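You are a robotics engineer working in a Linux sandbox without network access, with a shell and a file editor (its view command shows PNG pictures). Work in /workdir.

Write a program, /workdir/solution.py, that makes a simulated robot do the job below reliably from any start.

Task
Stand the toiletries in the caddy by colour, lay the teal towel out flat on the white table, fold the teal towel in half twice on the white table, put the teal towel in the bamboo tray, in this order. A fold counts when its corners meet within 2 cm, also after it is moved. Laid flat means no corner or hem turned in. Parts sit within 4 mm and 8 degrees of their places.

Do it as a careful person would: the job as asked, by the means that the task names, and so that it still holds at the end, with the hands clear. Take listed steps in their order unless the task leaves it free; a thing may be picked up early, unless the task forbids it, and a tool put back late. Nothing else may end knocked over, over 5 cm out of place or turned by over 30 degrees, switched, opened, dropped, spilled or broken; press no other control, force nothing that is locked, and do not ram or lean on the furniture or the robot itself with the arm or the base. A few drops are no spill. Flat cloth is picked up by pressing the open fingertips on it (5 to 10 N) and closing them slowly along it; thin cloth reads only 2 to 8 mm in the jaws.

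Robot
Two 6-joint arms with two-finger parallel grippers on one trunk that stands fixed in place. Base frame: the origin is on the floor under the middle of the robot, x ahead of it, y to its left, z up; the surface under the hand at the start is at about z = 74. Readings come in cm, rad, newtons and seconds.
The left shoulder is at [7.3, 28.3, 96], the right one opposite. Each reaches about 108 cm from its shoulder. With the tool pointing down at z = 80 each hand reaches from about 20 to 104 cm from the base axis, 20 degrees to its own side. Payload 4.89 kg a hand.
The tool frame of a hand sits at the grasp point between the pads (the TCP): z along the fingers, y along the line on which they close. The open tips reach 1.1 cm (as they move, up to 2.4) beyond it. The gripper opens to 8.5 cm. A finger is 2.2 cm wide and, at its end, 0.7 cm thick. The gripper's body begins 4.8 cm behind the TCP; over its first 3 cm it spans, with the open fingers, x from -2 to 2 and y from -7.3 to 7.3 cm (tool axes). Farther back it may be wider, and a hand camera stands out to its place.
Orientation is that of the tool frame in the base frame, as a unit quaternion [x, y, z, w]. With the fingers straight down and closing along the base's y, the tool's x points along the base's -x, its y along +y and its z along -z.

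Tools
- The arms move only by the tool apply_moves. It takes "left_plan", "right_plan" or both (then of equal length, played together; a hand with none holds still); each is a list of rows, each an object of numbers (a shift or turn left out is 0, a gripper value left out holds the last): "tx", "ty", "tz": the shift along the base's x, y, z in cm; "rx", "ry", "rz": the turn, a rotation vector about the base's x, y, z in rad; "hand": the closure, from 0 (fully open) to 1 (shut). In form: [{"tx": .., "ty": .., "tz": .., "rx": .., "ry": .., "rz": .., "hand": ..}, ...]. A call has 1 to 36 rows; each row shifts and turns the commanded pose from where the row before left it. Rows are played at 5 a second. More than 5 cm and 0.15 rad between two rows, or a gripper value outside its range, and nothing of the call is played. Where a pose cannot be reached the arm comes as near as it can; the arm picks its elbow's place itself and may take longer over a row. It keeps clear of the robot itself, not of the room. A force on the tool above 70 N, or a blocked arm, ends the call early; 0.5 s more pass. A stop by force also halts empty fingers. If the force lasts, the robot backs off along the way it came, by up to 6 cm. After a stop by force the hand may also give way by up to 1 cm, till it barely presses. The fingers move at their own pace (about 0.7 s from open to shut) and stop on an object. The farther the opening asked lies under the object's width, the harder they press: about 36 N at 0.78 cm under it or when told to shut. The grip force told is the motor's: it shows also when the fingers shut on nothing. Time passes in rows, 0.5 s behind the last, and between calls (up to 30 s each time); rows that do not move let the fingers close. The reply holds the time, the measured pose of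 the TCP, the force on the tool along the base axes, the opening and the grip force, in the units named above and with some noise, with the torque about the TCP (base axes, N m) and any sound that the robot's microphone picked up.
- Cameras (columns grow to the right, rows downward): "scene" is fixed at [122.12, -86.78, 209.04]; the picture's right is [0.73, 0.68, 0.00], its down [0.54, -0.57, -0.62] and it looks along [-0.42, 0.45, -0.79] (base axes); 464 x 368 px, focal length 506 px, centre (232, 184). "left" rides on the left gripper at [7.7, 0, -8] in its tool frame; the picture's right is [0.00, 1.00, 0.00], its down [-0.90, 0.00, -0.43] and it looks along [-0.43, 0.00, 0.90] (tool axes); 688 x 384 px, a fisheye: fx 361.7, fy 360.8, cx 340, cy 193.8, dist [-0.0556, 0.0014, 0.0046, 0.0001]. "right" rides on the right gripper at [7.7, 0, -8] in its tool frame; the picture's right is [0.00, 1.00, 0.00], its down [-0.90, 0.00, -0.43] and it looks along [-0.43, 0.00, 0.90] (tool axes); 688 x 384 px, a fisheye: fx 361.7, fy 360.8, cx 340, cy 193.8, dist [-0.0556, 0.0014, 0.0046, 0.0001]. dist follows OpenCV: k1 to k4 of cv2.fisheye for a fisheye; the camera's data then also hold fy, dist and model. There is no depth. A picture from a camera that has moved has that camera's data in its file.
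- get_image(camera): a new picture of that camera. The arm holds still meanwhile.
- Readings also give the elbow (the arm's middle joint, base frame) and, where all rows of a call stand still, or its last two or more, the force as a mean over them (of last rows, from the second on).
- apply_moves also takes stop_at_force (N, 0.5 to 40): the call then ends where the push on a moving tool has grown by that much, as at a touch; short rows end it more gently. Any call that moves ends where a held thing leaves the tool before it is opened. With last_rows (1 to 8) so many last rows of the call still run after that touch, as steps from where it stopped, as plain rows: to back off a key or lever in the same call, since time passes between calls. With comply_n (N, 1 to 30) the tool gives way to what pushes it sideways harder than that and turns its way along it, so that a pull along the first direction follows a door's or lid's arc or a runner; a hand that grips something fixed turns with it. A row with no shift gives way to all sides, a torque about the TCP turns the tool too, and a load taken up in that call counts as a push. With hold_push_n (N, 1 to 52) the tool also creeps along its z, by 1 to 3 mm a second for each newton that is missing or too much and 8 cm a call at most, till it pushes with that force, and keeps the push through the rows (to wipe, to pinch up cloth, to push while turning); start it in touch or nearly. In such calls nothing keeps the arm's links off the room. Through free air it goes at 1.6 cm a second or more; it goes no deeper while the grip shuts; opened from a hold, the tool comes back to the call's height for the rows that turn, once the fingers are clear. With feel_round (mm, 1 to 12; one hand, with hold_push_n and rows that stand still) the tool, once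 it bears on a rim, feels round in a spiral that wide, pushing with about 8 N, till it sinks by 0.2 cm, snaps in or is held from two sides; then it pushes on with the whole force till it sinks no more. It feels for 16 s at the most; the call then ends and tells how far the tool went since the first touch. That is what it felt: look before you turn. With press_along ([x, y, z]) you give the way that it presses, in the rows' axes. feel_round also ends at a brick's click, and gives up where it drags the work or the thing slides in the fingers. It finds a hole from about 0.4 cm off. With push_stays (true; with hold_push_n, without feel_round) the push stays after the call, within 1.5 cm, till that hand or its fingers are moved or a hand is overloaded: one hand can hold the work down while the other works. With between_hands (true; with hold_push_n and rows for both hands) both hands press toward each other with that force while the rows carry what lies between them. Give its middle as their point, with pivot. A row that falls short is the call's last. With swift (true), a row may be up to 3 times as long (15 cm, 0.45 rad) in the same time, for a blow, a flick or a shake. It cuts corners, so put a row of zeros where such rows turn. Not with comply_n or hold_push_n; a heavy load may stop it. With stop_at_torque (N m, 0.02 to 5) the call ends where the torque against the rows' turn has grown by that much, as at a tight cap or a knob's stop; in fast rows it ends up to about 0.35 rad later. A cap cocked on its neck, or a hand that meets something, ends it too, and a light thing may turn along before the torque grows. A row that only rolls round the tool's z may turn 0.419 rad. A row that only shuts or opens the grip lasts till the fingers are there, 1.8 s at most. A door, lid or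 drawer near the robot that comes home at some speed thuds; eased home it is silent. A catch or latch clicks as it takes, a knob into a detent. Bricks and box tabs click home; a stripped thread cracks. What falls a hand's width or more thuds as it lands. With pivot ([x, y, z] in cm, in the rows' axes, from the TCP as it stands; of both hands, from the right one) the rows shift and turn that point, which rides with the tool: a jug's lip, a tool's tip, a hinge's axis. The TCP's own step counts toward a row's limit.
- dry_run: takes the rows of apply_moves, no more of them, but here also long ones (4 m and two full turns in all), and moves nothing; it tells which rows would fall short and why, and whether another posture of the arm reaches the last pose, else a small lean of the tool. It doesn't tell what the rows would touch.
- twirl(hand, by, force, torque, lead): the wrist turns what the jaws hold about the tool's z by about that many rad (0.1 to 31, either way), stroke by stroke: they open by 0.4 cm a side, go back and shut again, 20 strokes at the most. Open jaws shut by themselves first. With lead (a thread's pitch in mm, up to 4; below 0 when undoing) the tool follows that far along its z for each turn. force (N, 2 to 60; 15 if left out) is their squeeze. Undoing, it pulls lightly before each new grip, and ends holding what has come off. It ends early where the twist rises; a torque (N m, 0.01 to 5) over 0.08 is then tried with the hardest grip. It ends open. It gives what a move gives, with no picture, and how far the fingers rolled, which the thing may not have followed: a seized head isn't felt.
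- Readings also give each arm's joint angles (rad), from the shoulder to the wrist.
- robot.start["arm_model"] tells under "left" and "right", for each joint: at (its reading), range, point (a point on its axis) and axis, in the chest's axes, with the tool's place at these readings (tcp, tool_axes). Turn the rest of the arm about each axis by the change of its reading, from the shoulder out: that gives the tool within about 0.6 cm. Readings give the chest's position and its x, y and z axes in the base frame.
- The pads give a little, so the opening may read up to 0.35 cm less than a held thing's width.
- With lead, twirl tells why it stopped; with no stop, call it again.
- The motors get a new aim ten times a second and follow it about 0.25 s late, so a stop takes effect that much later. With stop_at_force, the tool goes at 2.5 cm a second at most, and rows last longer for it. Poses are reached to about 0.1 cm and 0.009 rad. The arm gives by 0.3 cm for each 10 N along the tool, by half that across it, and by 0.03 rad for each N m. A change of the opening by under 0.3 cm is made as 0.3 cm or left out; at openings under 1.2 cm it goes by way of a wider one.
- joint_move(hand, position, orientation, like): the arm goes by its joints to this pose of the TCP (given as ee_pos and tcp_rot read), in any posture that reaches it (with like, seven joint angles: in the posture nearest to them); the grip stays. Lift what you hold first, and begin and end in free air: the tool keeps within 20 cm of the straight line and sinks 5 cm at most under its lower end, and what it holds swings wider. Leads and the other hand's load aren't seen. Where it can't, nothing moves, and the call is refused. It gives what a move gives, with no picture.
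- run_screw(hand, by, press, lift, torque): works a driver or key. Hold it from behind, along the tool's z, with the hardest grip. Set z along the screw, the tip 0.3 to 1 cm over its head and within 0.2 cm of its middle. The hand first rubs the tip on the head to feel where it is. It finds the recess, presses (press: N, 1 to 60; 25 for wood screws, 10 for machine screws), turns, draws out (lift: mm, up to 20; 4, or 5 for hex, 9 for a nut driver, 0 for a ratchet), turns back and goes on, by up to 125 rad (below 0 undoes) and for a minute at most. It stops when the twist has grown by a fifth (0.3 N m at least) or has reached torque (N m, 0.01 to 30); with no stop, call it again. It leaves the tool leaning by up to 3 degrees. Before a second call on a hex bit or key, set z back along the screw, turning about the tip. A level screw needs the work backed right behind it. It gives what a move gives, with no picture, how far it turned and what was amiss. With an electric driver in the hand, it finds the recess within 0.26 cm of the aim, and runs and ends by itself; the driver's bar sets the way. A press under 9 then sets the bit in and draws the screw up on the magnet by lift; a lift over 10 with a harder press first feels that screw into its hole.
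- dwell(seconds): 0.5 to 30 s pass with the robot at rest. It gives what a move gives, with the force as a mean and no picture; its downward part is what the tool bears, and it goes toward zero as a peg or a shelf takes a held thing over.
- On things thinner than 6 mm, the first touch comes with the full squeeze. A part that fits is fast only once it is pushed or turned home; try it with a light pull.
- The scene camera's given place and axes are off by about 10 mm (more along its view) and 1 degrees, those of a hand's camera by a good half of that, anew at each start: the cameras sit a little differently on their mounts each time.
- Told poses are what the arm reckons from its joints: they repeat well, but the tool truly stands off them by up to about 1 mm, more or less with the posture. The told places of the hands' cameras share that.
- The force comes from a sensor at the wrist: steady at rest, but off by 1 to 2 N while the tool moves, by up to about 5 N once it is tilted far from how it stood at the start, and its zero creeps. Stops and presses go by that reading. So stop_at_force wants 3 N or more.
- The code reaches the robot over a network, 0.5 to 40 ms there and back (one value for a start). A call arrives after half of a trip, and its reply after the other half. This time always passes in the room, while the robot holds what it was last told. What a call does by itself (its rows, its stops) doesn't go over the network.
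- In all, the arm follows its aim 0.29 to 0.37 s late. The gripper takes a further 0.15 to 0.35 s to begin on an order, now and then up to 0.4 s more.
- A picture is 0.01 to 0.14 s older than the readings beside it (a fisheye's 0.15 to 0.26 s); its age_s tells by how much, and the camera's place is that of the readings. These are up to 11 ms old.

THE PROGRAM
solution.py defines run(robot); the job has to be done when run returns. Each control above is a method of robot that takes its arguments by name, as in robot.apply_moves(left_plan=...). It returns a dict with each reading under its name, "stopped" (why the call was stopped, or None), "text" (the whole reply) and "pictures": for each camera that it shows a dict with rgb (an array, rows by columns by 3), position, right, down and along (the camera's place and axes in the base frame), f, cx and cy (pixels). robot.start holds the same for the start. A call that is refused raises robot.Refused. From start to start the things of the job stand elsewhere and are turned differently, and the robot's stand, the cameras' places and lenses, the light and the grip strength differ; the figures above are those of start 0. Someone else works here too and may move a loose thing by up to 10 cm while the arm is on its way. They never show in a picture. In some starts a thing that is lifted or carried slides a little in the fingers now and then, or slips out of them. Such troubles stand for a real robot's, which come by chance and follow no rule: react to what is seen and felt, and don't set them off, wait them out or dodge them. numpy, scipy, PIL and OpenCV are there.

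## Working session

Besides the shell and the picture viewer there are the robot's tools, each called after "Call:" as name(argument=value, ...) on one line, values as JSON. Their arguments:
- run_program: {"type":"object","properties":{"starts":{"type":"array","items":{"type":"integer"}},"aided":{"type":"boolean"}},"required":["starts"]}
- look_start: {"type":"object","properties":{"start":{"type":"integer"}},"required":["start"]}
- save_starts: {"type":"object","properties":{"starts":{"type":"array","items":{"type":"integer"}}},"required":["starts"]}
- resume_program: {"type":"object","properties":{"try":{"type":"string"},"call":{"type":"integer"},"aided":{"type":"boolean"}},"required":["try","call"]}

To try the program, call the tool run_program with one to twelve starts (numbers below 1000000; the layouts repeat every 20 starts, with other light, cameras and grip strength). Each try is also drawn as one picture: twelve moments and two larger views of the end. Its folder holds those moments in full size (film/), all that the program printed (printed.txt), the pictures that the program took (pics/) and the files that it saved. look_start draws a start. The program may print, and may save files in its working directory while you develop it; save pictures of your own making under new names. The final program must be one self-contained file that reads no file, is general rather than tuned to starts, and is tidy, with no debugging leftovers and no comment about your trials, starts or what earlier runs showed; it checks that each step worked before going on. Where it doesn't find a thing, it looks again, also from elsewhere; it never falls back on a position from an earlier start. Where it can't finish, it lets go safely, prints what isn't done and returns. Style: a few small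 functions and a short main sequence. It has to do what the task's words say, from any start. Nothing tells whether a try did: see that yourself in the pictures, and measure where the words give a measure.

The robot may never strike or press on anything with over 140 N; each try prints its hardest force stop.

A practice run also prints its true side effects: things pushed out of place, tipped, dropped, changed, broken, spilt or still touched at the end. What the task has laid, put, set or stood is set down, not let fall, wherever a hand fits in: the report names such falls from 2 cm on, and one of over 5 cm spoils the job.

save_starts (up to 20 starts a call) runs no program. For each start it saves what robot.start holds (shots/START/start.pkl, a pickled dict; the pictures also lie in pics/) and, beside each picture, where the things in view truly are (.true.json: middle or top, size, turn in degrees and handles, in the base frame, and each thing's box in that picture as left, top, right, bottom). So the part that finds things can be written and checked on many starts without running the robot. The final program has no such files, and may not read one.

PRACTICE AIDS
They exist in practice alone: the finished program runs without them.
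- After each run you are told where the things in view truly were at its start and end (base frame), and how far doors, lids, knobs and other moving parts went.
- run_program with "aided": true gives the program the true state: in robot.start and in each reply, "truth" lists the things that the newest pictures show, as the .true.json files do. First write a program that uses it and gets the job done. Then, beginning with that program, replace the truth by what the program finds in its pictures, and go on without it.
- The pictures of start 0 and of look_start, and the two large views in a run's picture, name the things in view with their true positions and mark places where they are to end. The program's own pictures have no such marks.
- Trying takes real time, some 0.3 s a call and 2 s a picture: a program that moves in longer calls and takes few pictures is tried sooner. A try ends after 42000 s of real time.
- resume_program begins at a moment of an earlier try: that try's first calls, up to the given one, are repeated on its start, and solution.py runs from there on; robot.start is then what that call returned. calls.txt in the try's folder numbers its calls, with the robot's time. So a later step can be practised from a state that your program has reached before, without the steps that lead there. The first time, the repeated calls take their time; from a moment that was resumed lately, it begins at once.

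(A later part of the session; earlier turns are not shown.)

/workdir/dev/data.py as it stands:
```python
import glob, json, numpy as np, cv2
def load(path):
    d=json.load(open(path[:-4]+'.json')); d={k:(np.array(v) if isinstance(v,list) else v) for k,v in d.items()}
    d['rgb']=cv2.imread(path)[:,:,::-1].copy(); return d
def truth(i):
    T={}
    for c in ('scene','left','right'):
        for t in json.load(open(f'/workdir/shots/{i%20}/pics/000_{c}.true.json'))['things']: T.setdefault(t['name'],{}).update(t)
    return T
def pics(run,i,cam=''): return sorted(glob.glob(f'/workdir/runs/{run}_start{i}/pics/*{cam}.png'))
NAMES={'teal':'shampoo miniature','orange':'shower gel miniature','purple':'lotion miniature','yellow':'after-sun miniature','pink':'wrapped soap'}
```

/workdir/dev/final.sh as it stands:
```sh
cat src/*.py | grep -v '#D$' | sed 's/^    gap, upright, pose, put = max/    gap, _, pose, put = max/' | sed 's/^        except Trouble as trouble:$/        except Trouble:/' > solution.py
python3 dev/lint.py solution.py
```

```bash
cd /workdir; sed -n 1,215p src/d_find.py
```

```text
# ---------------------------------------------------------------- finding the caddy

CADDY_SIZE, CADDY_TOP, CADDY_FLOOR = (25.6, 7.2), TABLE_Z + 3.6, TABLE_Z + 0.8
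SOAP = "pink"
SIZES = {SOAP: (2.2, 4.8, 6.6), "yellow": (2.8, 2.8, 8.4), "purple": (3.0, 3.0, 8.8),
         "orange": (3.2, 3.2, 9.2), "teal": (3.6, 3.6, 10.0)}
PLACES = {SOAP: 10.0, "yellow": 5.0, "purple": 0.0, "orange": -5.0, "teal": -10.0}  # along the caddy
HOLES = [(PLACES[name], size[0] + 0.2) for name, size in SIZES.items() if name != SOAP]
SLOT = (2.4, 5.0)


def caddy_pattern(xy):
    holes = in_box(xy, np.array([PLACES[SOAP], 0, 0]), SLOT)
    for place, width in HOLES:
        holes |= norm(xy - [place, 0]) < width / 2
    return 2.0 * (in_box(xy, np.zeros(3), CADDY_SIZE) & ~holes) - in_box(xy, np.zeros(3), np.add(CADDY_SIZE, 2))


def caddy_edges():
    """Points on the edges of the caddy's top, in its own axes, and the directions that lead off the wood."""
    ring = unit(np.arange(24) * np.pi / 12)
    edges = [np.c_[[place, 0] + ring * width / 2, -ring] for place, width in HOLES]
    for middle, size, sense in (((0, 0), CADDY_SIZE, 1), ((PLACES[SOAP], 0), SLOT, -1)):
        for normal in unit(np.arange(4) * np.pi / 2).round():
            length = np.abs(normal[::-1]) @ size
            along = np.linspace(0.4 - length / 2, length / 2 - 0.4, int(2 * length ** 0.8))[:, None] * normal[::-1]
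            edges.append(np.c_[middle + normal * size / 2 + along, np.tile(sense * normal, (len(along), 1))])
    return np.split(np.vstack(edges), 2, axis=1)


def on_caddy(frame, xy, z=CADDY_TOP):
    return lifted(frame[:2] + turned(xy, frame[2]), z)


def match_caddy(view, frame, reach):
    """The caddy's edge points that the view shows, the pixels where they are, and the edges' normals there."""
    points, normals = caddy_edges()
    pixels, off, along = (view.project(on_caddy(frame, points + 0.01 * step))
                          for step in (0, normals, turned(normals, np.pi / 2)))
    outward = turned(along - pixels, np.pi / 2) / norm(along - pixels)[:, None]
    outward *= np.sign((outward * (off - pixels)).sum(1))[:, None]
    found, good = match_edges(view, "wood", pixels, outward, reach)
    return points[good], found[good], outward[good]


def fit_caddy(views, frame, mount=None, reaches=(10, 4, 2)):
    """Fit the caddy's place, and the camera's mount if one is given, to the edges in the views.

    Returns the place, the mount, and for each view the number of edge points that fit.
    """
    def misses(x):
        if mount is not None:
            for view in views:
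                view.remount(x[3:])
        return [((view.project(on_caddy(x[:3], points)) - found) * outward).sum(1)
                for view, (points, found, outward) in zip(views, matches)]

    x = first = np.r_[frame, [] if mount is None else mount]
    spread = np.array([3, 3, 0.3, 0.5, 0.5, 0.5, 0.01, 0.01, 0.01])[:len(x)]
    for reach in reaches:
        matches = [match_caddy(view, x[:3], reach) for view in views]
        x = fit(lambda x: np.concatenate(misses(x)), x, first, spread, reach / 4)
    return x[:3], x[3:], [(np.abs(m) < 1.5).sum() for m in misses(x)]


def find_caddy(room, views):
    """The caddy's middle and the direction of its slot, roughly, or None."""
    score, frame = find_shape(room, views, "wood", CADDY_TOP, caddy_pattern, np.radians(np.arange(0, 360, 4)), reach=16)
    return frame if score > 0.25 else None


# ---------------------------------------------------------------- finding the toiletries

class Item:
    """A toiletry, named by its colour, with the middle of its foot and its own axes as columns."""

    seated = False

    def __init__(self, name, foot, axes):
        self.name, self.foot, self.axes, self.size = name, np.asarray(foot, float), axes, np.array(SIZES[name])

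    def at(self, points):
        return self.foot + np.asarray(points) @ self.axes.T

    def middle(self):
        return self.at([0, 0, self.size[2] / 2])

    def tilt(self):
        return np.arctan2(norm(self.axes[:2, 2]), self.axes[2, 2])

    def stands(self):
        return self.tilt() < 0.15

    def corners(self):
        """Points that span its coloured part, in its own axes."""
        width, _, height = self.size
        if self.name == SOAP:
            return np.array(list(itertools.product((-0.5, 0.5), (-0.5, 0.5), (0, 1)))) * self.size
        rings = ((width / 2, 0), (width / 2, 0.68 * height), (1.0, 0.82 * height))
        return np.vstack([lifted(radius * unit(np.arange(32) * np.pi / 16), z) for radius, z in rings])

    def shifted(self, x):
        """The item moved by the first half of x, and turned about its middle by the other."""
        turn = Rotation.from_rotvec(x[3:]).as_matrix()
        return Item(self.name, self.middle() + x[:3] + turn @ (self.foot - self.middle()), turn @ self.axes)

    def posts(self):
        long = max((0, 1), key=lambda k: self.size[k]) if self.stands() else 2
        radius, top = self.size[0] / 2, self.at(self.corners())[:, 2].max()
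        reach = max(self.size[long] / 2 - radius, 0) * self.axes[:2, long]
        xy = self.middle()[:2] + np.outer((-1, 0, 1), reach)
        if self.stands():
            return lifted(lifted(xy, radius * (1.3 if self.name == SOAP else 1)), self.at([0, 0, self.size[2]])[2])
        return lifted(lifted(xy, self.size[1] * 0.6), top)


def outline(view, item):
    """Points on the item's outline in the view: in its own axes, their pixels, and the outward normals."""
    corners = item.corners()
    seen = (item.at(corners) - view.position) @ view.axes.T
    hull = cv2.convexHull(np.float32(seen[:, :2] / np.maximum(seen[:, 2:], 1)), returnPoints=False)[:, 0]
    ring = corners[np.r_[hull, hull[0]]]
    run = np.r_[0, norm(np.diff(view.project(item.at(ring)), axis=0)).cumsum()]
    points = np.stack([np.interp(np.linspace(0, run[-1], 90, endpoint=False), run, c) for c in ring.T], 1)
    pixels = view.project(item.at(points))
    outward = turned(np.roll(pixels, -1, 0) - np.roll(pixels, 1, 0), -np.pi / 2)
    return points, pixels, outward / (norm(outward)[:, None] + 1e-9)


def fit_item(views, item, reaches=(14, 8, 4, 2), free=False):
    """Fit an item to its outlines; unless free, it keeps its height and tilt. Returns it and its fit, from 0 to 1."""
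    def misses(x):
        return np.concatenate([((view.project(item.shifted(x).at(points)) - found) * outward).sum(1)
                               for view, points, found, outward in matches])

    turns = item.name == SOAP or not item.stands()
    x, spread = np.zeros(6), np.array([3, 3, 3 * free, 0.5 * free, 0.5 * free, 0.5 * turns]) + 1e-5
    for reach in reaches:
        matches, spill = [], []
        for view in views:
            points, pixels, outward = outline(view, item.shifted(x))
            found, good = match_edges(view, item.name, pixels, outward, reach)
            matches.append((view, points[good], found[good], outward[good]))
            spill.append(pick(view.colour(item.name), (pixels + 4 * outward)[None]))
        x = fit(misses, x, 0, spread, reach / 3, 3)
    return item.shifted(x), (np.abs(misses(x)) < 1.6).sum() / np.size(spill) - np.mean(spill)


def resting_guesses(view, name, pixels, ground):
    """The ways in which an item might stand or lie at this height so as to show in these pixels."""
    width, depth, height = SIZES[name]
    xy = view.on_plane(pixels.mean(0), ground + (0.6 if name == SOAP else 0.42) * height)[:2]
    for yaw in np.arange(6 if name == SOAP else 1) * np.pi / 6:
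        yield Item(name, [*xy, ground], Rotation.from_euler("z", yaw).as_matrix())
    for roll, thick in ((0, width), (np.pi / 2, depth))[:2 if name == SOAP else 1]:
        flat = view.on_plane(pixels, ground + thick / 2)
        long = heading(np.linalg.eigh(np.cov(flat[:, :2].T))[1][:, 1])
        for turn in np.arange(4) * np.pi / 4 if name == SOAP else (0, np.pi):
            axes = Rotation.from_euler("zyz", [roll, np.pi / 2, long + turn]).as_matrix()
            yield Item(name, flat.mean(0) - (0.5 if name == SOAP else 0.38) * height * axes[:, 2], axes)


def find_item(room, view, name):
    """The toiletry of this colour, loose on the table or on the caddy, as the view shows it, or None; and its fit."""
    mask = (view.colour(name) * view.clear > 0.5).astype(np.uint8)
    mask = cv2.morphologyEx(cv2.morphologyEx(mask, cv2.MORPH_OPEN, np.ones((3, 3))), cv2.MORPH_CLOSE, np.ones((9, 9)))
    _, labels, stats, middles = cv2.connectedComponentsWithStats(mask)
    spots = view.on_plane(middles, TABLE_Z + 3)
    areas = stats[:, 4] * (norm(spots - view.position) / view.picture["f"]) ** 2
    likely = on_table(room, spots, -1) & (areas > 3) & (areas < 70)
    patches = [k for k in np.lexsort([-areas, in_box(spots, room.caddy, CADDY_SIZE)]) if k and likely[k]][:3]
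    best = None, 0.3
    for label, ground in itertools.product(patches, (TABLE_Z, CADDY_TOP)):
        if ground == TABLE_Z or in_box(spots[label], room.caddy, np.add(CADDY_SIZE, 8)):
            for guess in resting_guesses(view, name, np.argwhere(labels == label)[:, ::-1].astype(float), ground):
                item, score = fit_item([view], guess)
                score -= 0.08 * (not item.stands()) + 0.05 * (ground == CADDY_TOP)
                if score > best[1] and in_box(item.middle(), room.caddy, np.add(CADDY_SIZE, 1)) == (ground == CADDY_TOP):
                    best = item, score
    return best


def whiteness(view, item):
    """How much brighter than the table the view is where a bottle has its cap, or the soap its pale foot."""
    face = np.sign((view.position - item.foot) @ item.axes[:, 0]) * item.size[0] / 2 * item.axes[:, 0]
    shares, out = ((0.1, 0.2, 0.3), face) if item.name == SOAP else ((0.88, 0.92, 0.96), 0.7 * UP)
    points = item.at(np.outer(shares, item.size * UP)[None]) + out
    return view.sample((view.rgb.min(2) - 0.9) * view.clear, points).mean()


def right_way_round(views, item):
    """The lying item as it is or end for end, whichever fits the last view better and is white in the right place."""
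    other = Item(item.name, item.at(item.corners().max(0) * UP), item.axes * [1, -1, -1])
    fits = [fit_item(views[-1:], guess) for guess in (item, other)]
    return max(fits, key=lambda found: found[1] + 0.3 * sum(whiteness(view, found[0]) for view in views))[0]


def find_leaning(views, near):
    """The toiletry round about this guess, at whatever tilt and height all these views show it; or None."""
    points = near.middle() + lifted([grid([-8, -8], [8, 8], 0.5).reshape(-1, 2)] * 21, np.c_[-4:6:21j])
    shown = evidence(views, near.name, points)
    middle = points[shown > shown.max() - 0.2].mean(0)
    turns = Rotation.from_euler("zyz", list(itertools.product((0, np.pi / 2), (1.0, 2.1), np.arange(6) * np.pi / 3)))
    fits = [fit_item(views, Item(near.name, middle - 3.4 * axes[:, 2], axes), free=True) for axes in turns.as_matrix()]
    item, score = max(fits, key=lambda found: found[1])
    log("   leaning", round(score, 2), round(item.tilt(), 2), item.middle(), item_error(item))  #D
    return right_way_round(views, item) if score > 0.39 else None
```

```bash
cd /workdir; python3 - <<'E'
import glob,os,time,collections
R=collections.defaultdict(list)
for d in glob.glob('runs/*_start*'):
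    n=os.path.basename(d)[:3]
    try:
        R[n].append((os.path.getmtime(d+'/printed.txt'),sum(1 for _ in open(d+'/calls.txt'))))
    except Exception: pass
prev=None
for n in sorted(R):
    t=max(x[0] for x in R[n]); c=[x[1] for x in R[n]]
    if prev and int(n)>30: print(n,len(c),'sum',sum(c),'max',max(c),'min since previous',round((t-prev)/60))
    prev=t
E
sh dev/final.sh; cp solution.py dev/solution_cand4.py; diff dev/solution_cand3.py solution.py; grep -n "log(\|truth\|open(" solution.py; python3 -c "import solution"
```

```text
031 12 sum 15707 max 1508 min since previous 3
032 1 sum 376 max 376 min since previous 340
033 1 sum 403 max 403 min since previous 10
034 1 sum 395 max 395 min since previous 30
035 1 sum 366 max 366 min since previous 4
036 1 sum 403 max 403 min since previous 6
037 1 sum 403 max 403 min since previous 4
038 1 sum 403 max 403 min since previous 6
039 1 sum 402 max 402 min since previous 5
040 1 sum 402 max 402 min since previous 12
041 12 sum 10439 max 1030 min since previous 3
042 12 sum 13511 max 1959 min since previous 175
043 12 sum 6743 max 760 min since previous 40
044 12 sum 3659 max 506 min since previous 5
045 1 sum 579 max 579 min since previous 19
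046 1 sum 591 max 591 min since previous 28
047 1 sum 458 max 458 min since previous 5
048 1 sum 575 max 575 min since previous 4
049 12 sum 7886 max 1417 min since previous 7
050 1 sum 455 max 455 min since previous 142
051 12 sum 11239 max 3241 min since previous 3
052 1 sum 365 max 365 min since previous 228
053 1 sum 364 max 364 min since previous 3
054 1 sum 364 max 364 min since previous 2
055 1 sum 364 max 364 min since previous 2
056 12 sum 19771 max 1940 min since previous 3
057 4 sum 200 max 50 min since previous 181
058 1 sum 226 max 226 min since previous 11
059 1 sum 377 max 377 min since previous 19
060 1 sum 388 max 388 min since previous 6
061 1 sum 1882 max 1882 min since previous 142
062 12 sum 10321 max 1693 min since previous 13
063 1 sum 280 max 280 min since previous 117
064 1 sum 349 max 349 min since previous 7
065 12 sum 11990 max 1731 min since previous 20
066 1 sum 251 max 251 min since previous 111
067 1 sum 265 max 265 min since previous 2
068 12 sum 8065 max 965 min since previous 28
unused globals: []
longest line 134 lines 1804
667a668,670
>     def tilt(self):
>         return np.arctan2(norm(self.axes[:2, 2]), self.axes[2, 2])
> 
669c672
<         return self.axes[2, 2] > 0.9
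---
>         return self.tilt() < 0.15
680,682c683,685
<         """The item moved over the table by x and y, and turned about its middle."""
<         turn = Rotation.from_euler("z", x[2]).as_matrix()
<         return Item(self.name, self.middle() + lifted(x[:2], 0) + turn @ (self.foot - self.middle()), turn @ self.axes)
---
>         """The item moved by the first half of x, and turned about its middle by the other."""
>         turn = Rotation.from_rotvec(x[3:]).as_matrix()
>         return Item(self.name, self.middle() + x[:3] + turn @ (self.foot - self.middle()), turn @ self.axes)
707,708c710,711
< def fit_item(views, item, reaches=(14, 8, 4, 2)):
<     """Fit a resting item to its outlines. Returns it and how well it explains the views, from 0 to 1."""
---
> def fit_item(views, item, reaches=(14, 8, 4, 2), free=False):
>     """Fit an item to its outlines; unless free, it keeps its height and tilt. Returns it and its fit, from 0 to 1."""
713c716,717
<     x, spread = np.zeros(3), np.array([3, 3, 0.5 if item.name == SOAP or not item.stands() else 0.001])
---
>     turns = item.name == SOAP or not item.stands()
>     x, spread = np.zeros(6), np.array([3, 3, 3 * free, 0.5 * free, 0.5 * free, 0.5 * turns]) + 1e-5
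773a778,788
> def find_leaning(views, near):
>     """The toiletry round about this guess, at whatever tilt and height all these views show it; or None."""
>     points = near.middle() + lifted([grid([-8, -8], [8, 8], 0.5).reshape(-1, 2)] * 21, np.c_[-4:6:21j])
>     shown = evidence(views, near.name, points)
>     middle = points[shown > shown.max() - 0.2].mean(0)
>     turns = Rotation.from_euler("zyz", list(itertools.product((0, np.pi / 2), (1.0, 2.1), np.arange(6) * np.pi / 3)))
>     fits = [fit_item(views, Item(near.name, middle - 3.4 * axes[:, 2], axes), free=True) for axes in turns.as_matrix()]
>     item, score = max(fits, key=lambda found: found[1])
>     return right_way_round(views, item) if score > 0.39 else None
> 
> 
867c882,883
<     """Look at what the views take for this item from other sides. Returns it once two views agree, or else None."""
---
>     """Look at what the views take for this item from other sides. Returns it once they agree, or else None."""
>     first = item
878c894
<     return None
---
>     return find_leaning(views, first)
1073c1089
<     """Clearance and poses to take a lying item by a grip that leans toward its top and to set it on a free spot.
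---
>     """Clearance and poses to take a fallen item by a grip that leans toward its top and to set it on a free spot.
1077c1093
<     room, point, upright = arms.room, item.at([0, 0, GRIP_HEIGHT - 0.8]), lean > 0.3
---
>     room, point, upright = arms.room, item.at([0, 0, GRIP_HEIGHT - 0.8]), item.tilt() - lean < 1.27
1081c1097
<     z, pitch = (TABLE_Z + GRIP_HEIGHT - 0.8, sense * (lean - np.pi / 2)) if upright else pose[[2, 4]]
---
>     z, pitch = (TABLE_Z + GRIP_HEIGHT - 0.8, sense * (lean - item.tilt())) if upright else pose[[2, 4]]
1108,1110c1124,1127
<     """Set a lying item on its foot, or at least move it to where that can be done."""
<     width = item.size[1 if abs(item.axes[2, 0]) > 0.7 else 0]
<     plans = [plan_righting(arms, item, width, lean, sense) for lean in (0.8, 0.6, 0.4, 0, -0.3, -0.6) for sense in (1, -1)]
---
>     """Set a lying or leaning item on its foot, or at least move it to where that can be done."""
>     width = item.size[np.abs(item.axes[2, :2]).argmin()]
>     leans = [lean for lean in (0.8, 0.6, 0.4, 0, -0.3, -0.6) if lean < item.tilt() - 0.5]
>     plans = [plan_righting(arms, item, width, lean, sense) for lean in leans for sense in (1, -1)]
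1675:    shade = np.log(view.sample(view.value, points) + 0.05)
```

```bash
cd /workdir; cat src/i_main.py; for d in runs/065_* runs/062_* runs/051_*; do echo $d $(tail -1 $d/calls.txt | cut -c1-60) $(stat -c '%y' $d/calls.txt | cut -c12-19) $(stat -c '%y' $d/printed.txt | cut -c12-19); done
```

```text
# ---------------------------------------------------------------- checking the folds

def hem_ends(shade):
    """For each cell, how sharply the brightness falls from row to row, all along a line that ends there."""
    wide, narrow = (ndimage.gaussian_filter(shade, (blur, 3), (1, 0)) for blur in (8, 1.5))
    lines = (cv2.line(np.zeros((31, 101)), (50, 15), (0, row), 1) for row in range(3, 28, 2))
    fall = np.minimum(wide - narrow, 0.04)
    return np.max([cv2.filter2D(fall, -1, line / line.sum(), borderType=cv2.BORDER_CONSTANT) for line in lines], 0)


def layer_corners(view, corner, axes, z):
    """At this corner of the folded towel: the top layer's own corner, and those that stick out farthest."""
    cells = grid([-10, -10], [2, 2], 0.06)
    points = lifted(corner + cells @ axes, z)
    teal = cv2.morphologyEx(view.sample(view.colour("teal"), points), cv2.MORPH_CLOSE, np.ones((7, 7)))
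    cloth = ndimage.binary_opening(teal > 0.5, np.ones((3, 3)))
    if cloth.mean() < 0.2:
        raise Trouble("the towel's corner is not to be seen")
    shade = np.log(view.sample(view.value, points) + 0.05)
    shade = teal * shade + (1 - teal) * (np.median(shade[cloth]) - 0.6)
    ends = np.minimum(hem_ends(shade), hem_ends(shade.T).T) * ndimage.minimum_filter(view.sample(view.clear, points), 25)
    top = cells.reshape(-1, 2)[np.argmax((ends > 0.027) + ends - 0.01 * cells.sum(-1))]
    outermost = cells[cloth][np.argmax(cells[cloth] @ unit(np.array([0.35, 0.8, 1.2])).T, 0)]
    return corner + np.vstack([top, outermost]) @ axes


def see_corners(arms, cloth, toward, other):
    """Look from right above at the towel's corner that lies these two ways. Returns the layers' corners there."""
    corners = cloth.box()
    k = np.argmax(corners @ (unit(toward) + unit(other)))
    hand, idle = BOTH if corners[k, 1] > 3 else BOTH[::-1]
    z = 2 * cloth.z - arms.room.ground(cloth.middle) - 0.3
    arms.travel({idle: ASIDE[idle]})
    view = arms.inspect(hand, lifted(corners[k], z), 24, floor=TABLE_Z + 7)
    KEEP(arms, view, hand, cloth, k)  #D
    return layer_corners(view, corners[k], unit(heading(corners[k] - corners[[k - 1, k - 3]])), z)


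def see_folded(arms, size):
    """The towel, if it now fills a box of this size."""
    cloth = see_towel(arms)
    DONE(cloth)  #D
    log("   SIZE", sides(cloth.box()), round(cloth.area))  #D
    if np.abs(np.sort(sides(cloth.box())) - np.repeat(size, 2) - 0.6).max() > 1.8 or cloth.area < 0.9 * size.prod():
        raise Trouble("the towel does not lie neatly folded")
    return cloth


def check_meeting(corners, limit):
    log("   CHECK", norm(corners - corners[:, None]).max())  #D
    if norm(corners - corners[:, None]).max() > limit:
        raise Trouble("the towel's corners do not meet")


def check_overhang(cloth, limit):
    """Upper layers that overhang hide the lower corners, but make the folded towel longer by half as much."""
    if 2 * sides(cloth.box()).max() - TOWEL[1] - 0.4 > limit:
        raise Trouble("the towel's upper layers overhang")


# ---------------------------------------------------------------- the job

MEETING_LIMITS = np.minimum(np.linspace(1.3, 2.4, 12), 2.0)   # try by try, how far apart the corners that show may lie


def lay_flat(arms):
    """Spread the towel till it lies flat with room to fold it. Returns it and the directions of the two folds."""
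    arms.room.posts.pop("towel", None)
    let_go_at, areas = np.zeros((0, 2)), []
    for tries in range(20):
        cloth = see_towel(arms)
        corners, least = cloth.rectangle(), np.repeat(TOWEL, 2) - (1.0 if tries < 4 else 1.8)
        SEEN(cloth, tries)  #D
        if tries and corners is not None and (np.sort(sides(corners)) > least).all():
            if directions := plan_folds(arms, cloth.box()):
                return cloth, directions
        let_go_at = spread(arms, cloth, let_go_at, areas)
        areas.append(cloth.area)
    raise Trouble("the towel would not lie flat")


def fold_twice(arms, cloth, first, second, limit):
    """Fold the flat towel these two ways, and see that its corners meet within limit. Returns it."""
    fold_in_half(arms, cloth, FIRST_FOLD, first, second)
    cloth = see_folded(arms, TOWEL / [2, 1])
    for end in (second + np.pi, second):
        lower = see_corners(arms, cloth, first, end)
        check_meeting(lower, MEETING_LIMITS[-1] + 0.1)
    fold_in_half(arms, cloth, SECOND_FOLD, second, first)
    cloth = see_folded(arms, TOWEL / 2)
    lowest = lower - FIRST_FOLD.aside / 2 * unit(second)
    check_meeting(np.vstack([lowest, lower, see_corners(arms, cloth, first, second)]), limit + 0.4)
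    return cloth


def put_in_tray(arms, cloth, first, second, limit):
    """Take the towel, folded these two ways, into the tray, and see that its corners still meet within limit."""
    for _ in range(3):
        first, second = draw_to_tray(arms, cloth, second + np.pi) + np.array([first, second])
        cloth = see_folded(arms, TOWEL / 2)
        if in_box(cloth.outline, arms.room.tray, TRAY_SIZE).all():
            check_overhang(cloth, limit)
            return check_meeting(see_corners(arms, cloth, first, second), limit)
    raise Trouble("the towel would not go into the tray")


def see_to_towel(arms, limit):
    """Lay the towel flat, fold it twice and put it in the tray."""
    cloth, directions = lay_flat(arms)
    cloth = fold_twice(arms, cloth, *directions, limit)
    put_in_tray(arms, cloth, *directions, limit)


def check_toiletries(arms):
    """Look whether each toiletry still stands in its place, and put back any that does not."""
    for name in SIZES:
        if not seen_seated(arms, name):
            remember(arms.room, name, None)
    stand_toiletries(arms)


def free_hands(arms):
    """Set down whatever a hand still holds, and take both hands up and out of the way."""
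    with contextlib.suppress(Trouble, arms.robot.Refused):
        arms.note(arms.robot.dwell(seconds=0.5), BOTH)
        for hand in BOTH:
            if arms.reply[hand + "_grip_force"] > 5:
                arms.move({hand: [at_height(arms.pose[hand], LOW)]}, step=0.4, stop_at_force=4)
                release(arms, [hand], 5.5)
        arms.travel(ASIDE)


def attempt(arms, what, step, tries=((), ())):
    """Do a step, with the arguments of one try after another, till it works. Returns whether it did, or says why not."""
    for arguments in tries:
        try:
            step(arms, *arguments)
            return True
        except (Trouble, arms.robot.Refused) as trouble:
            log("TROUBLE", what, trouble)  #D
            reason = trouble
            free_hands(arms)
    print(f"Not done: {what}, as {reason}.")
    return False


def run(robot):
    arms = Arms(robot, Room())
    if attempt(arms, "the whole job", survey):
        stood = attempt(arms, "standing the toiletries in the caddy", stand_toiletries)
        attempt(arms, "folding the towel and putting it in the tray", see_to_towel, zip(MEETING_LIMITS))
        if stood:
            attempt(arms, "keeping the toiletries in the caddy", check_toiletries)
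    free_hands(arms)
runs/065_start152 1204 2285.0 s apply_moves 00:00:00 17:07:30
runs/065_start153 651 1198.8 s apply_moves 00:00:00 17:07:59
runs/065_start154 1607 2996.7 s apply_moves 00:00:00 17:07:59
runs/065_start155 618 1101.4 s apply_moves 00:00:00 17:07:56
runs/065_start156 737 1306.1 s apply_moves 00:00:00 17:07:30
runs/065_start157 1113 2112.1 s apply_moves 00:00:00 17:07:58
runs/065_start158 875 1678.3 s apply_moves 00:00:00 17:07:59
runs/065_start159 1052 1999.6 s apply_moves 00:00:00 17:07:30
runs/065_start160 1731 2946.6 s apply_moves 00:00:00 17:21:32
runs/065_start161 648 1088.7 s apply_moves 00:00:00 17:08:01
runs/065_start162 1269 2381.8 s apply_moves 00:00:00 17:07:31
runs/065_start163 485 767.0 s apply_moves 00:00:00 17:07:30
runs/062_start133 1134 2135.3 s apply_moves 00:00:00 14:47:12
runs/062_start135 948 1828.9 s apply_moves 00:00:00 14:47:12
runs/062_start137 669 1194.2 s apply_moves 00:00:00 14:47:12
runs/062_start143 1312 2253.6 s apply_moves 00:00:00 14:47:35
runs/062_start144 593 904.6 s apply_moves 00:00:00 14:57:17
runs/062_start145 522 921.4 s apply_moves 00:00:00 14:47:12
runs/062_start146 403 705.1 s apply_moves 00:00:00 14:47:12
runs/062_start147 383 639.3 s apply_moves 00:00:00 14:47:12
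runs/062_start148 1255 2372.8 s apply_moves 00:00:00 14:47:36
runs/062_start149 995 1918.8 s apply_moves 00:00:00 14:47:36
runs/062_start150 1693 3106.7 s apply_moves 00:00:00 14:47:34
runs/062_start151 414 678.7 s apply_moves 00:00:00 14:47:36
runs/051_start112 416 689.2 s apply_moves 00:00:00 04:46:37
runs/051_start113 685 1187.6 s apply_moves 00:00:00 04:46:14
runs/051_start114 408 663.0 s apply_moves 00:00:00 04:46:38
runs/051_start115 576 1047.7 s apply_moves 00:00:00 04:46:36
runs/051_start116 539 949.5 s apply_moves 00:00:00 04:46:13
runs/051_start117 1489 2876.4 s apply_moves 00:00:00 04:46:14
runs/051_start118 565 1050.0 s apply_moves 00:00:00 04:46:38
runs/051_start119 1197 2226.6 s apply_moves 00:00:00 04:46:36
runs/051_start120 501 869.5 s apply_moves 00:00:00 04:46:14
runs/051_start121 1198 2209.2 s apply_moves 00:00:00 04:46:14
runs/051_start122 424 733.2 s apply_moves 00:00:00 04:46:14
runs/051_start123 3241 4917.2 s apply_moves 00:00:00 04:46:38
```

```bash
cd /workdir; cp dev/solution_cand3.py solution.py; ls runs/065_start163; for f in runs/065_start*/solution.py; do cmp $f solution.py && echo "same as $f"; done 2>&1 | head -3; python3 dev/lint.py solution.py; python3 -c "import solution; print(solution.run)"; grep -nE "truth|open\(|#D|pickle|np\.load|imread|imwrite" solution.py; head -20 solution.py; for d in runs/065_start*; do echo "$d: $(cat $d/printed.txt)"; done; python3 dev/cyc.py 065 152 153 154 155 156 157 158 159 160 161 162 163; cat dev/m065.py | head -30
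```

```text
calls.txt
film
film.png
pics
printed.txt
solution.py
same as runs/065_start152/solution.py
same as runs/065_start153/solution.py
same as runs/065_start154/solution.py
unused globals: []
longest line 134 lines 1787
<function run at 0x7fafb8fcb420>
"""Stand the toiletries in the caddy, spread the towel, fold it twice and put it in the tray.

Lengths are in cm and angles in rad, in the base frame. A hand's pose is (x, y, z, yaw, pitch, roll):
the point between the shut fingertips, the turn about the vertical, the lean about the line on which
the fingers close, and the slope of that line. The hand's camera is on the side opposite to the yaw's
direction. A positive pitch swings the fingertips toward that side, a positive roll to the yaw's left.
"""
import collections
import contextlib
import itertools

import cv2
import numpy as np
from scipy import ndimage
from scipy.spatial.transform import Rotation

LEFT, RIGHT = "left", "right"
BOTH = (LEFT, RIGHT)
SIDE = {LEFT: 1, RIGHT: -1}
TIP = 2.4            # the shut fingertips, beyond the TCP
runs/065_start152: 
runs/065_start153: 
runs/065_start154: 
runs/065_start155: 
runs/065_start156: 
runs/065_start157: 
runs/065_start158: 
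runs/065_start159: 
runs/065_start160: Not done: standing the toiletries in the caddy, as the teal toiletry would not go into the caddy.
runs/065_start161: 
runs/065_start162: 
runs/065_start163: 
152 405f 412f 437f 788f 794f 818f 934f 940f 966f 1181f 1187f 1213f 1247T
153 236f 395f 401f 430f 611f 617f 646f 681T
154 412f 418f 444f 591f 597f 622f 658T 1053f 1059f 1084f 1118T 1337f 1343f 1369f 1403T 1593f 1599f 1624f 1659T
155 387f 393f 582f 588f 614f 649T
156 540f 546f 571f 706f 712f 736f 771T
157 503f 509f 534f 745f 751f 777f 811T 1092T 1098f 1123f 1158T
158 333f 339f 617f 623f 649f 684T 845f 851f 875f 910T
159 238f 368f 374f 400f 612f 618f 644f 1031f 1037f 1061f 1096T
160 978f 984f 1010f 1040T 1742f 1748f 1773f 1803T
161 610f 616f 645f 681T
162 218f 237f 414f 420f 446f 677f 683f 708f 743T 903f 909f 934f 969T 1250f 1256f 1281f 1315T
163 443T 449f 474f 510T
import numpy as np
D={152:([41.6,44.9,-94],[[42.3,54.9],[41.9,49.9],[41.6,45.0],[41.3,39.9],[40.9,34.8]],-94,[[59.8, -43.6, 75.4], [59.6, -43.5, 74.8], [59.1, -43.1, 76.9], [59.3, -43.2, 76.0]]),
153:([37.6,19.9,90],[[37.6,10.0],[37.6,14.9],[37.6,19.9],[37.6,25.0],[37.7,29.9]],-90,[[56.1, -42.5, 74.8], [56.1, -42.2, 75.5], [56.3, -42.6, 76.0], [55.5, -42.6, 76.8]]),
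154:([38.6,25.8,-98],[[40.1,35.6],[39.4,30.8],[38.6,25.7],[37.9,20.8],[37.1,15.9]],-98,[[59.4, -49.8, 75.4], [59.2, -49.6, 74.8], [59.3, -48.9, 76.7], [60.1, -48.9, 75.8]]),
155:([35.9,23.6,73],[[33.0,14.1],[34.4,18.8],[35.9,23.7],[37.4,28.4],[38.9,33.3]],-108,[[55.9, -41.2, 76.0], [54.6, -41.5, 76.9], [55.1, -42.4, 74.8], [55.2, -42.3, 75.5]]),
156:([41.8,47.5,-91],[[42.0,57.6],[41.9,52.5],[41.8,47.4],[41.8,42.5],[41.6,37.5]],89,[[59.8, -24.3, 75.3], [59.4, -24.5, 74.8], [58.9, -24.6, 76.5], [60.1, -24.7, 75.9]]),
157:([39.9,25.9,76],[[37.3,16.2],[38.6,21.1],[39.9,26.0],[41.0,30.8],[42.3,35.6]],-104,[[55.2, -30.3, 75.4], [54.5, -30.3, 74.8], [54.5, -30.7, 76.6], [55.6, -30.6, 76.0]]),
158:([45.3,37.3,89],[[45.1,27.3],[45.1,32.2],[45.2,37.3],[45.3,42.3],[45.4,47.2]],-91,[[61.0, -37.3, 76.0], [60.1, -37.6, 76.6], [60.7, -37.0, 74.8], [60.8, -37.0, 75.5]]),
159:([36.2,18.3,101],[[38.1,8.5],[37.2,13.4],[36.2,18.3],[35.2,23.2],[34.2,28.1]],-79,[[55.7, -40.1, 76.0], [54.9, -40.4, 76.6], [54.8, -40.2, 74.8], [55.4, -40.5, 75.4]]),
160:([53.5,26.5,-87],[[47.9,29.6],[53.1,31.6],[53.6,26.5],[53.8,21.5],[54.1,16.6]],-87,[[65.1, -53.2, 76.0], [64.7, -52.7, 76.7], [65.3, -53.6, 74.8], [65.5, -54.0, 75.5]]),
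161:([34.2,19.7,-91],[[34.3,29.7],[34.3,24.7],[34.2,19.7],[34.2,14.6],[34.1,9.6]],89,[[50.5, -41.6, 75.9], [49.6, -41.4, 76.6], [49.7, -41.1, 74.8], [49.9, -41.2, 75.5]]),
162:([44.2,20.3,98],[[45.6,10.4],[44.9,15.3],[44.2,20.2],[43.6,25.3],[43.0,30.1]],98,[[60.8, -35.5, 74.8], [60.8, -35.4, 75.4], [61.2, -35.8, 75.9], [60.0, -35.5, 76.9]]),
163:([31.3,33.1,-94],[[32.1,43.1],[31.7,38.1],[31.4,33.2],[31.0,28.1],[30.5,23.1]],86,[[50.2, -48.6, 76.7], [50.6, -48.7, 75.9], [50.5, -49.2, 75.3], [49.8, -48.8, 74.8]])}
for s,(c,it,so,k) in D.items():
    a=np.radians(c[2]); pl=np.array(c[:2])+np.outer([-10,-5,0,5,10],[np.cos(a),np.sin(a)])
    k=np.array(k); k=k[np.argsort(k[:,2])]
    print(s,"item off %.2f"%np.linalg.norm(pl-it,axis=1).max(),"soap turn",(so-c[2]+90)%180-90,"corners level %.2f"%np.linalg.norm(k[:,None,:2]-k[:,:2],axis=-1).max(),"3D %.2f"%np.linalg.norm(k[:,None]-k,axis=-1).max(),"gaps",np.diff(k[:,2]).round(1))
```

```bash
cd /workdir; python3 dev/m065.py; cmp solution.py runs/065_start163/solution.py && echo identical
```

```text
152 item off 0.12 soap turn 0 corners level 0.86 3D 2.20 gaps [0.6 0.6 0.9]
153 item off 0.10 soap turn 0 corners level 0.80 3D 2.09 gaps [0.7 0.5 0.8]
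154 item off 0.15 soap turn 0 corners level 1.14 3D 2.03 gaps [0.6 0.4 0.9]
155 item off 0.16 soap turn -1 corners level 1.44 3D 2.34 gaps [0.7 0.5 0.9]
156 item off 0.10 soap turn 0 corners level 1.20 3D 1.77 gaps [0.5 0.6 0.6]
157 item off 0.18 soap turn 0 corners level 1.14 3D 1.84 gaps [0.6 0.6 0.6]
158 item off 0.15 soap turn 0 corners level 0.95 3D 1.99 gaps [0.7 0.5 0.6]
159 item off 0.09 soap turn 0 corners level 0.91 3D 1.81 gaps [0.6 0.6 0.6]
160 item off 8.56 soap turn 0 corners level 1.53 3D 2.19 gaps [0.7 0.5 0.7]
161 item off 0.13 soap turn 0 corners level 0.94 3D 1.83 gaps [0.7 0.4 0.7]
162 item off 0.22 soap turn 0 corners level 1.24 3D 2.25 gaps [0.6 0.5 1. ]
163 item off 0.14 soap turn 0 corners level 0.81 3D 1.95 gaps [0.5 0.6 0.8]
identical
```

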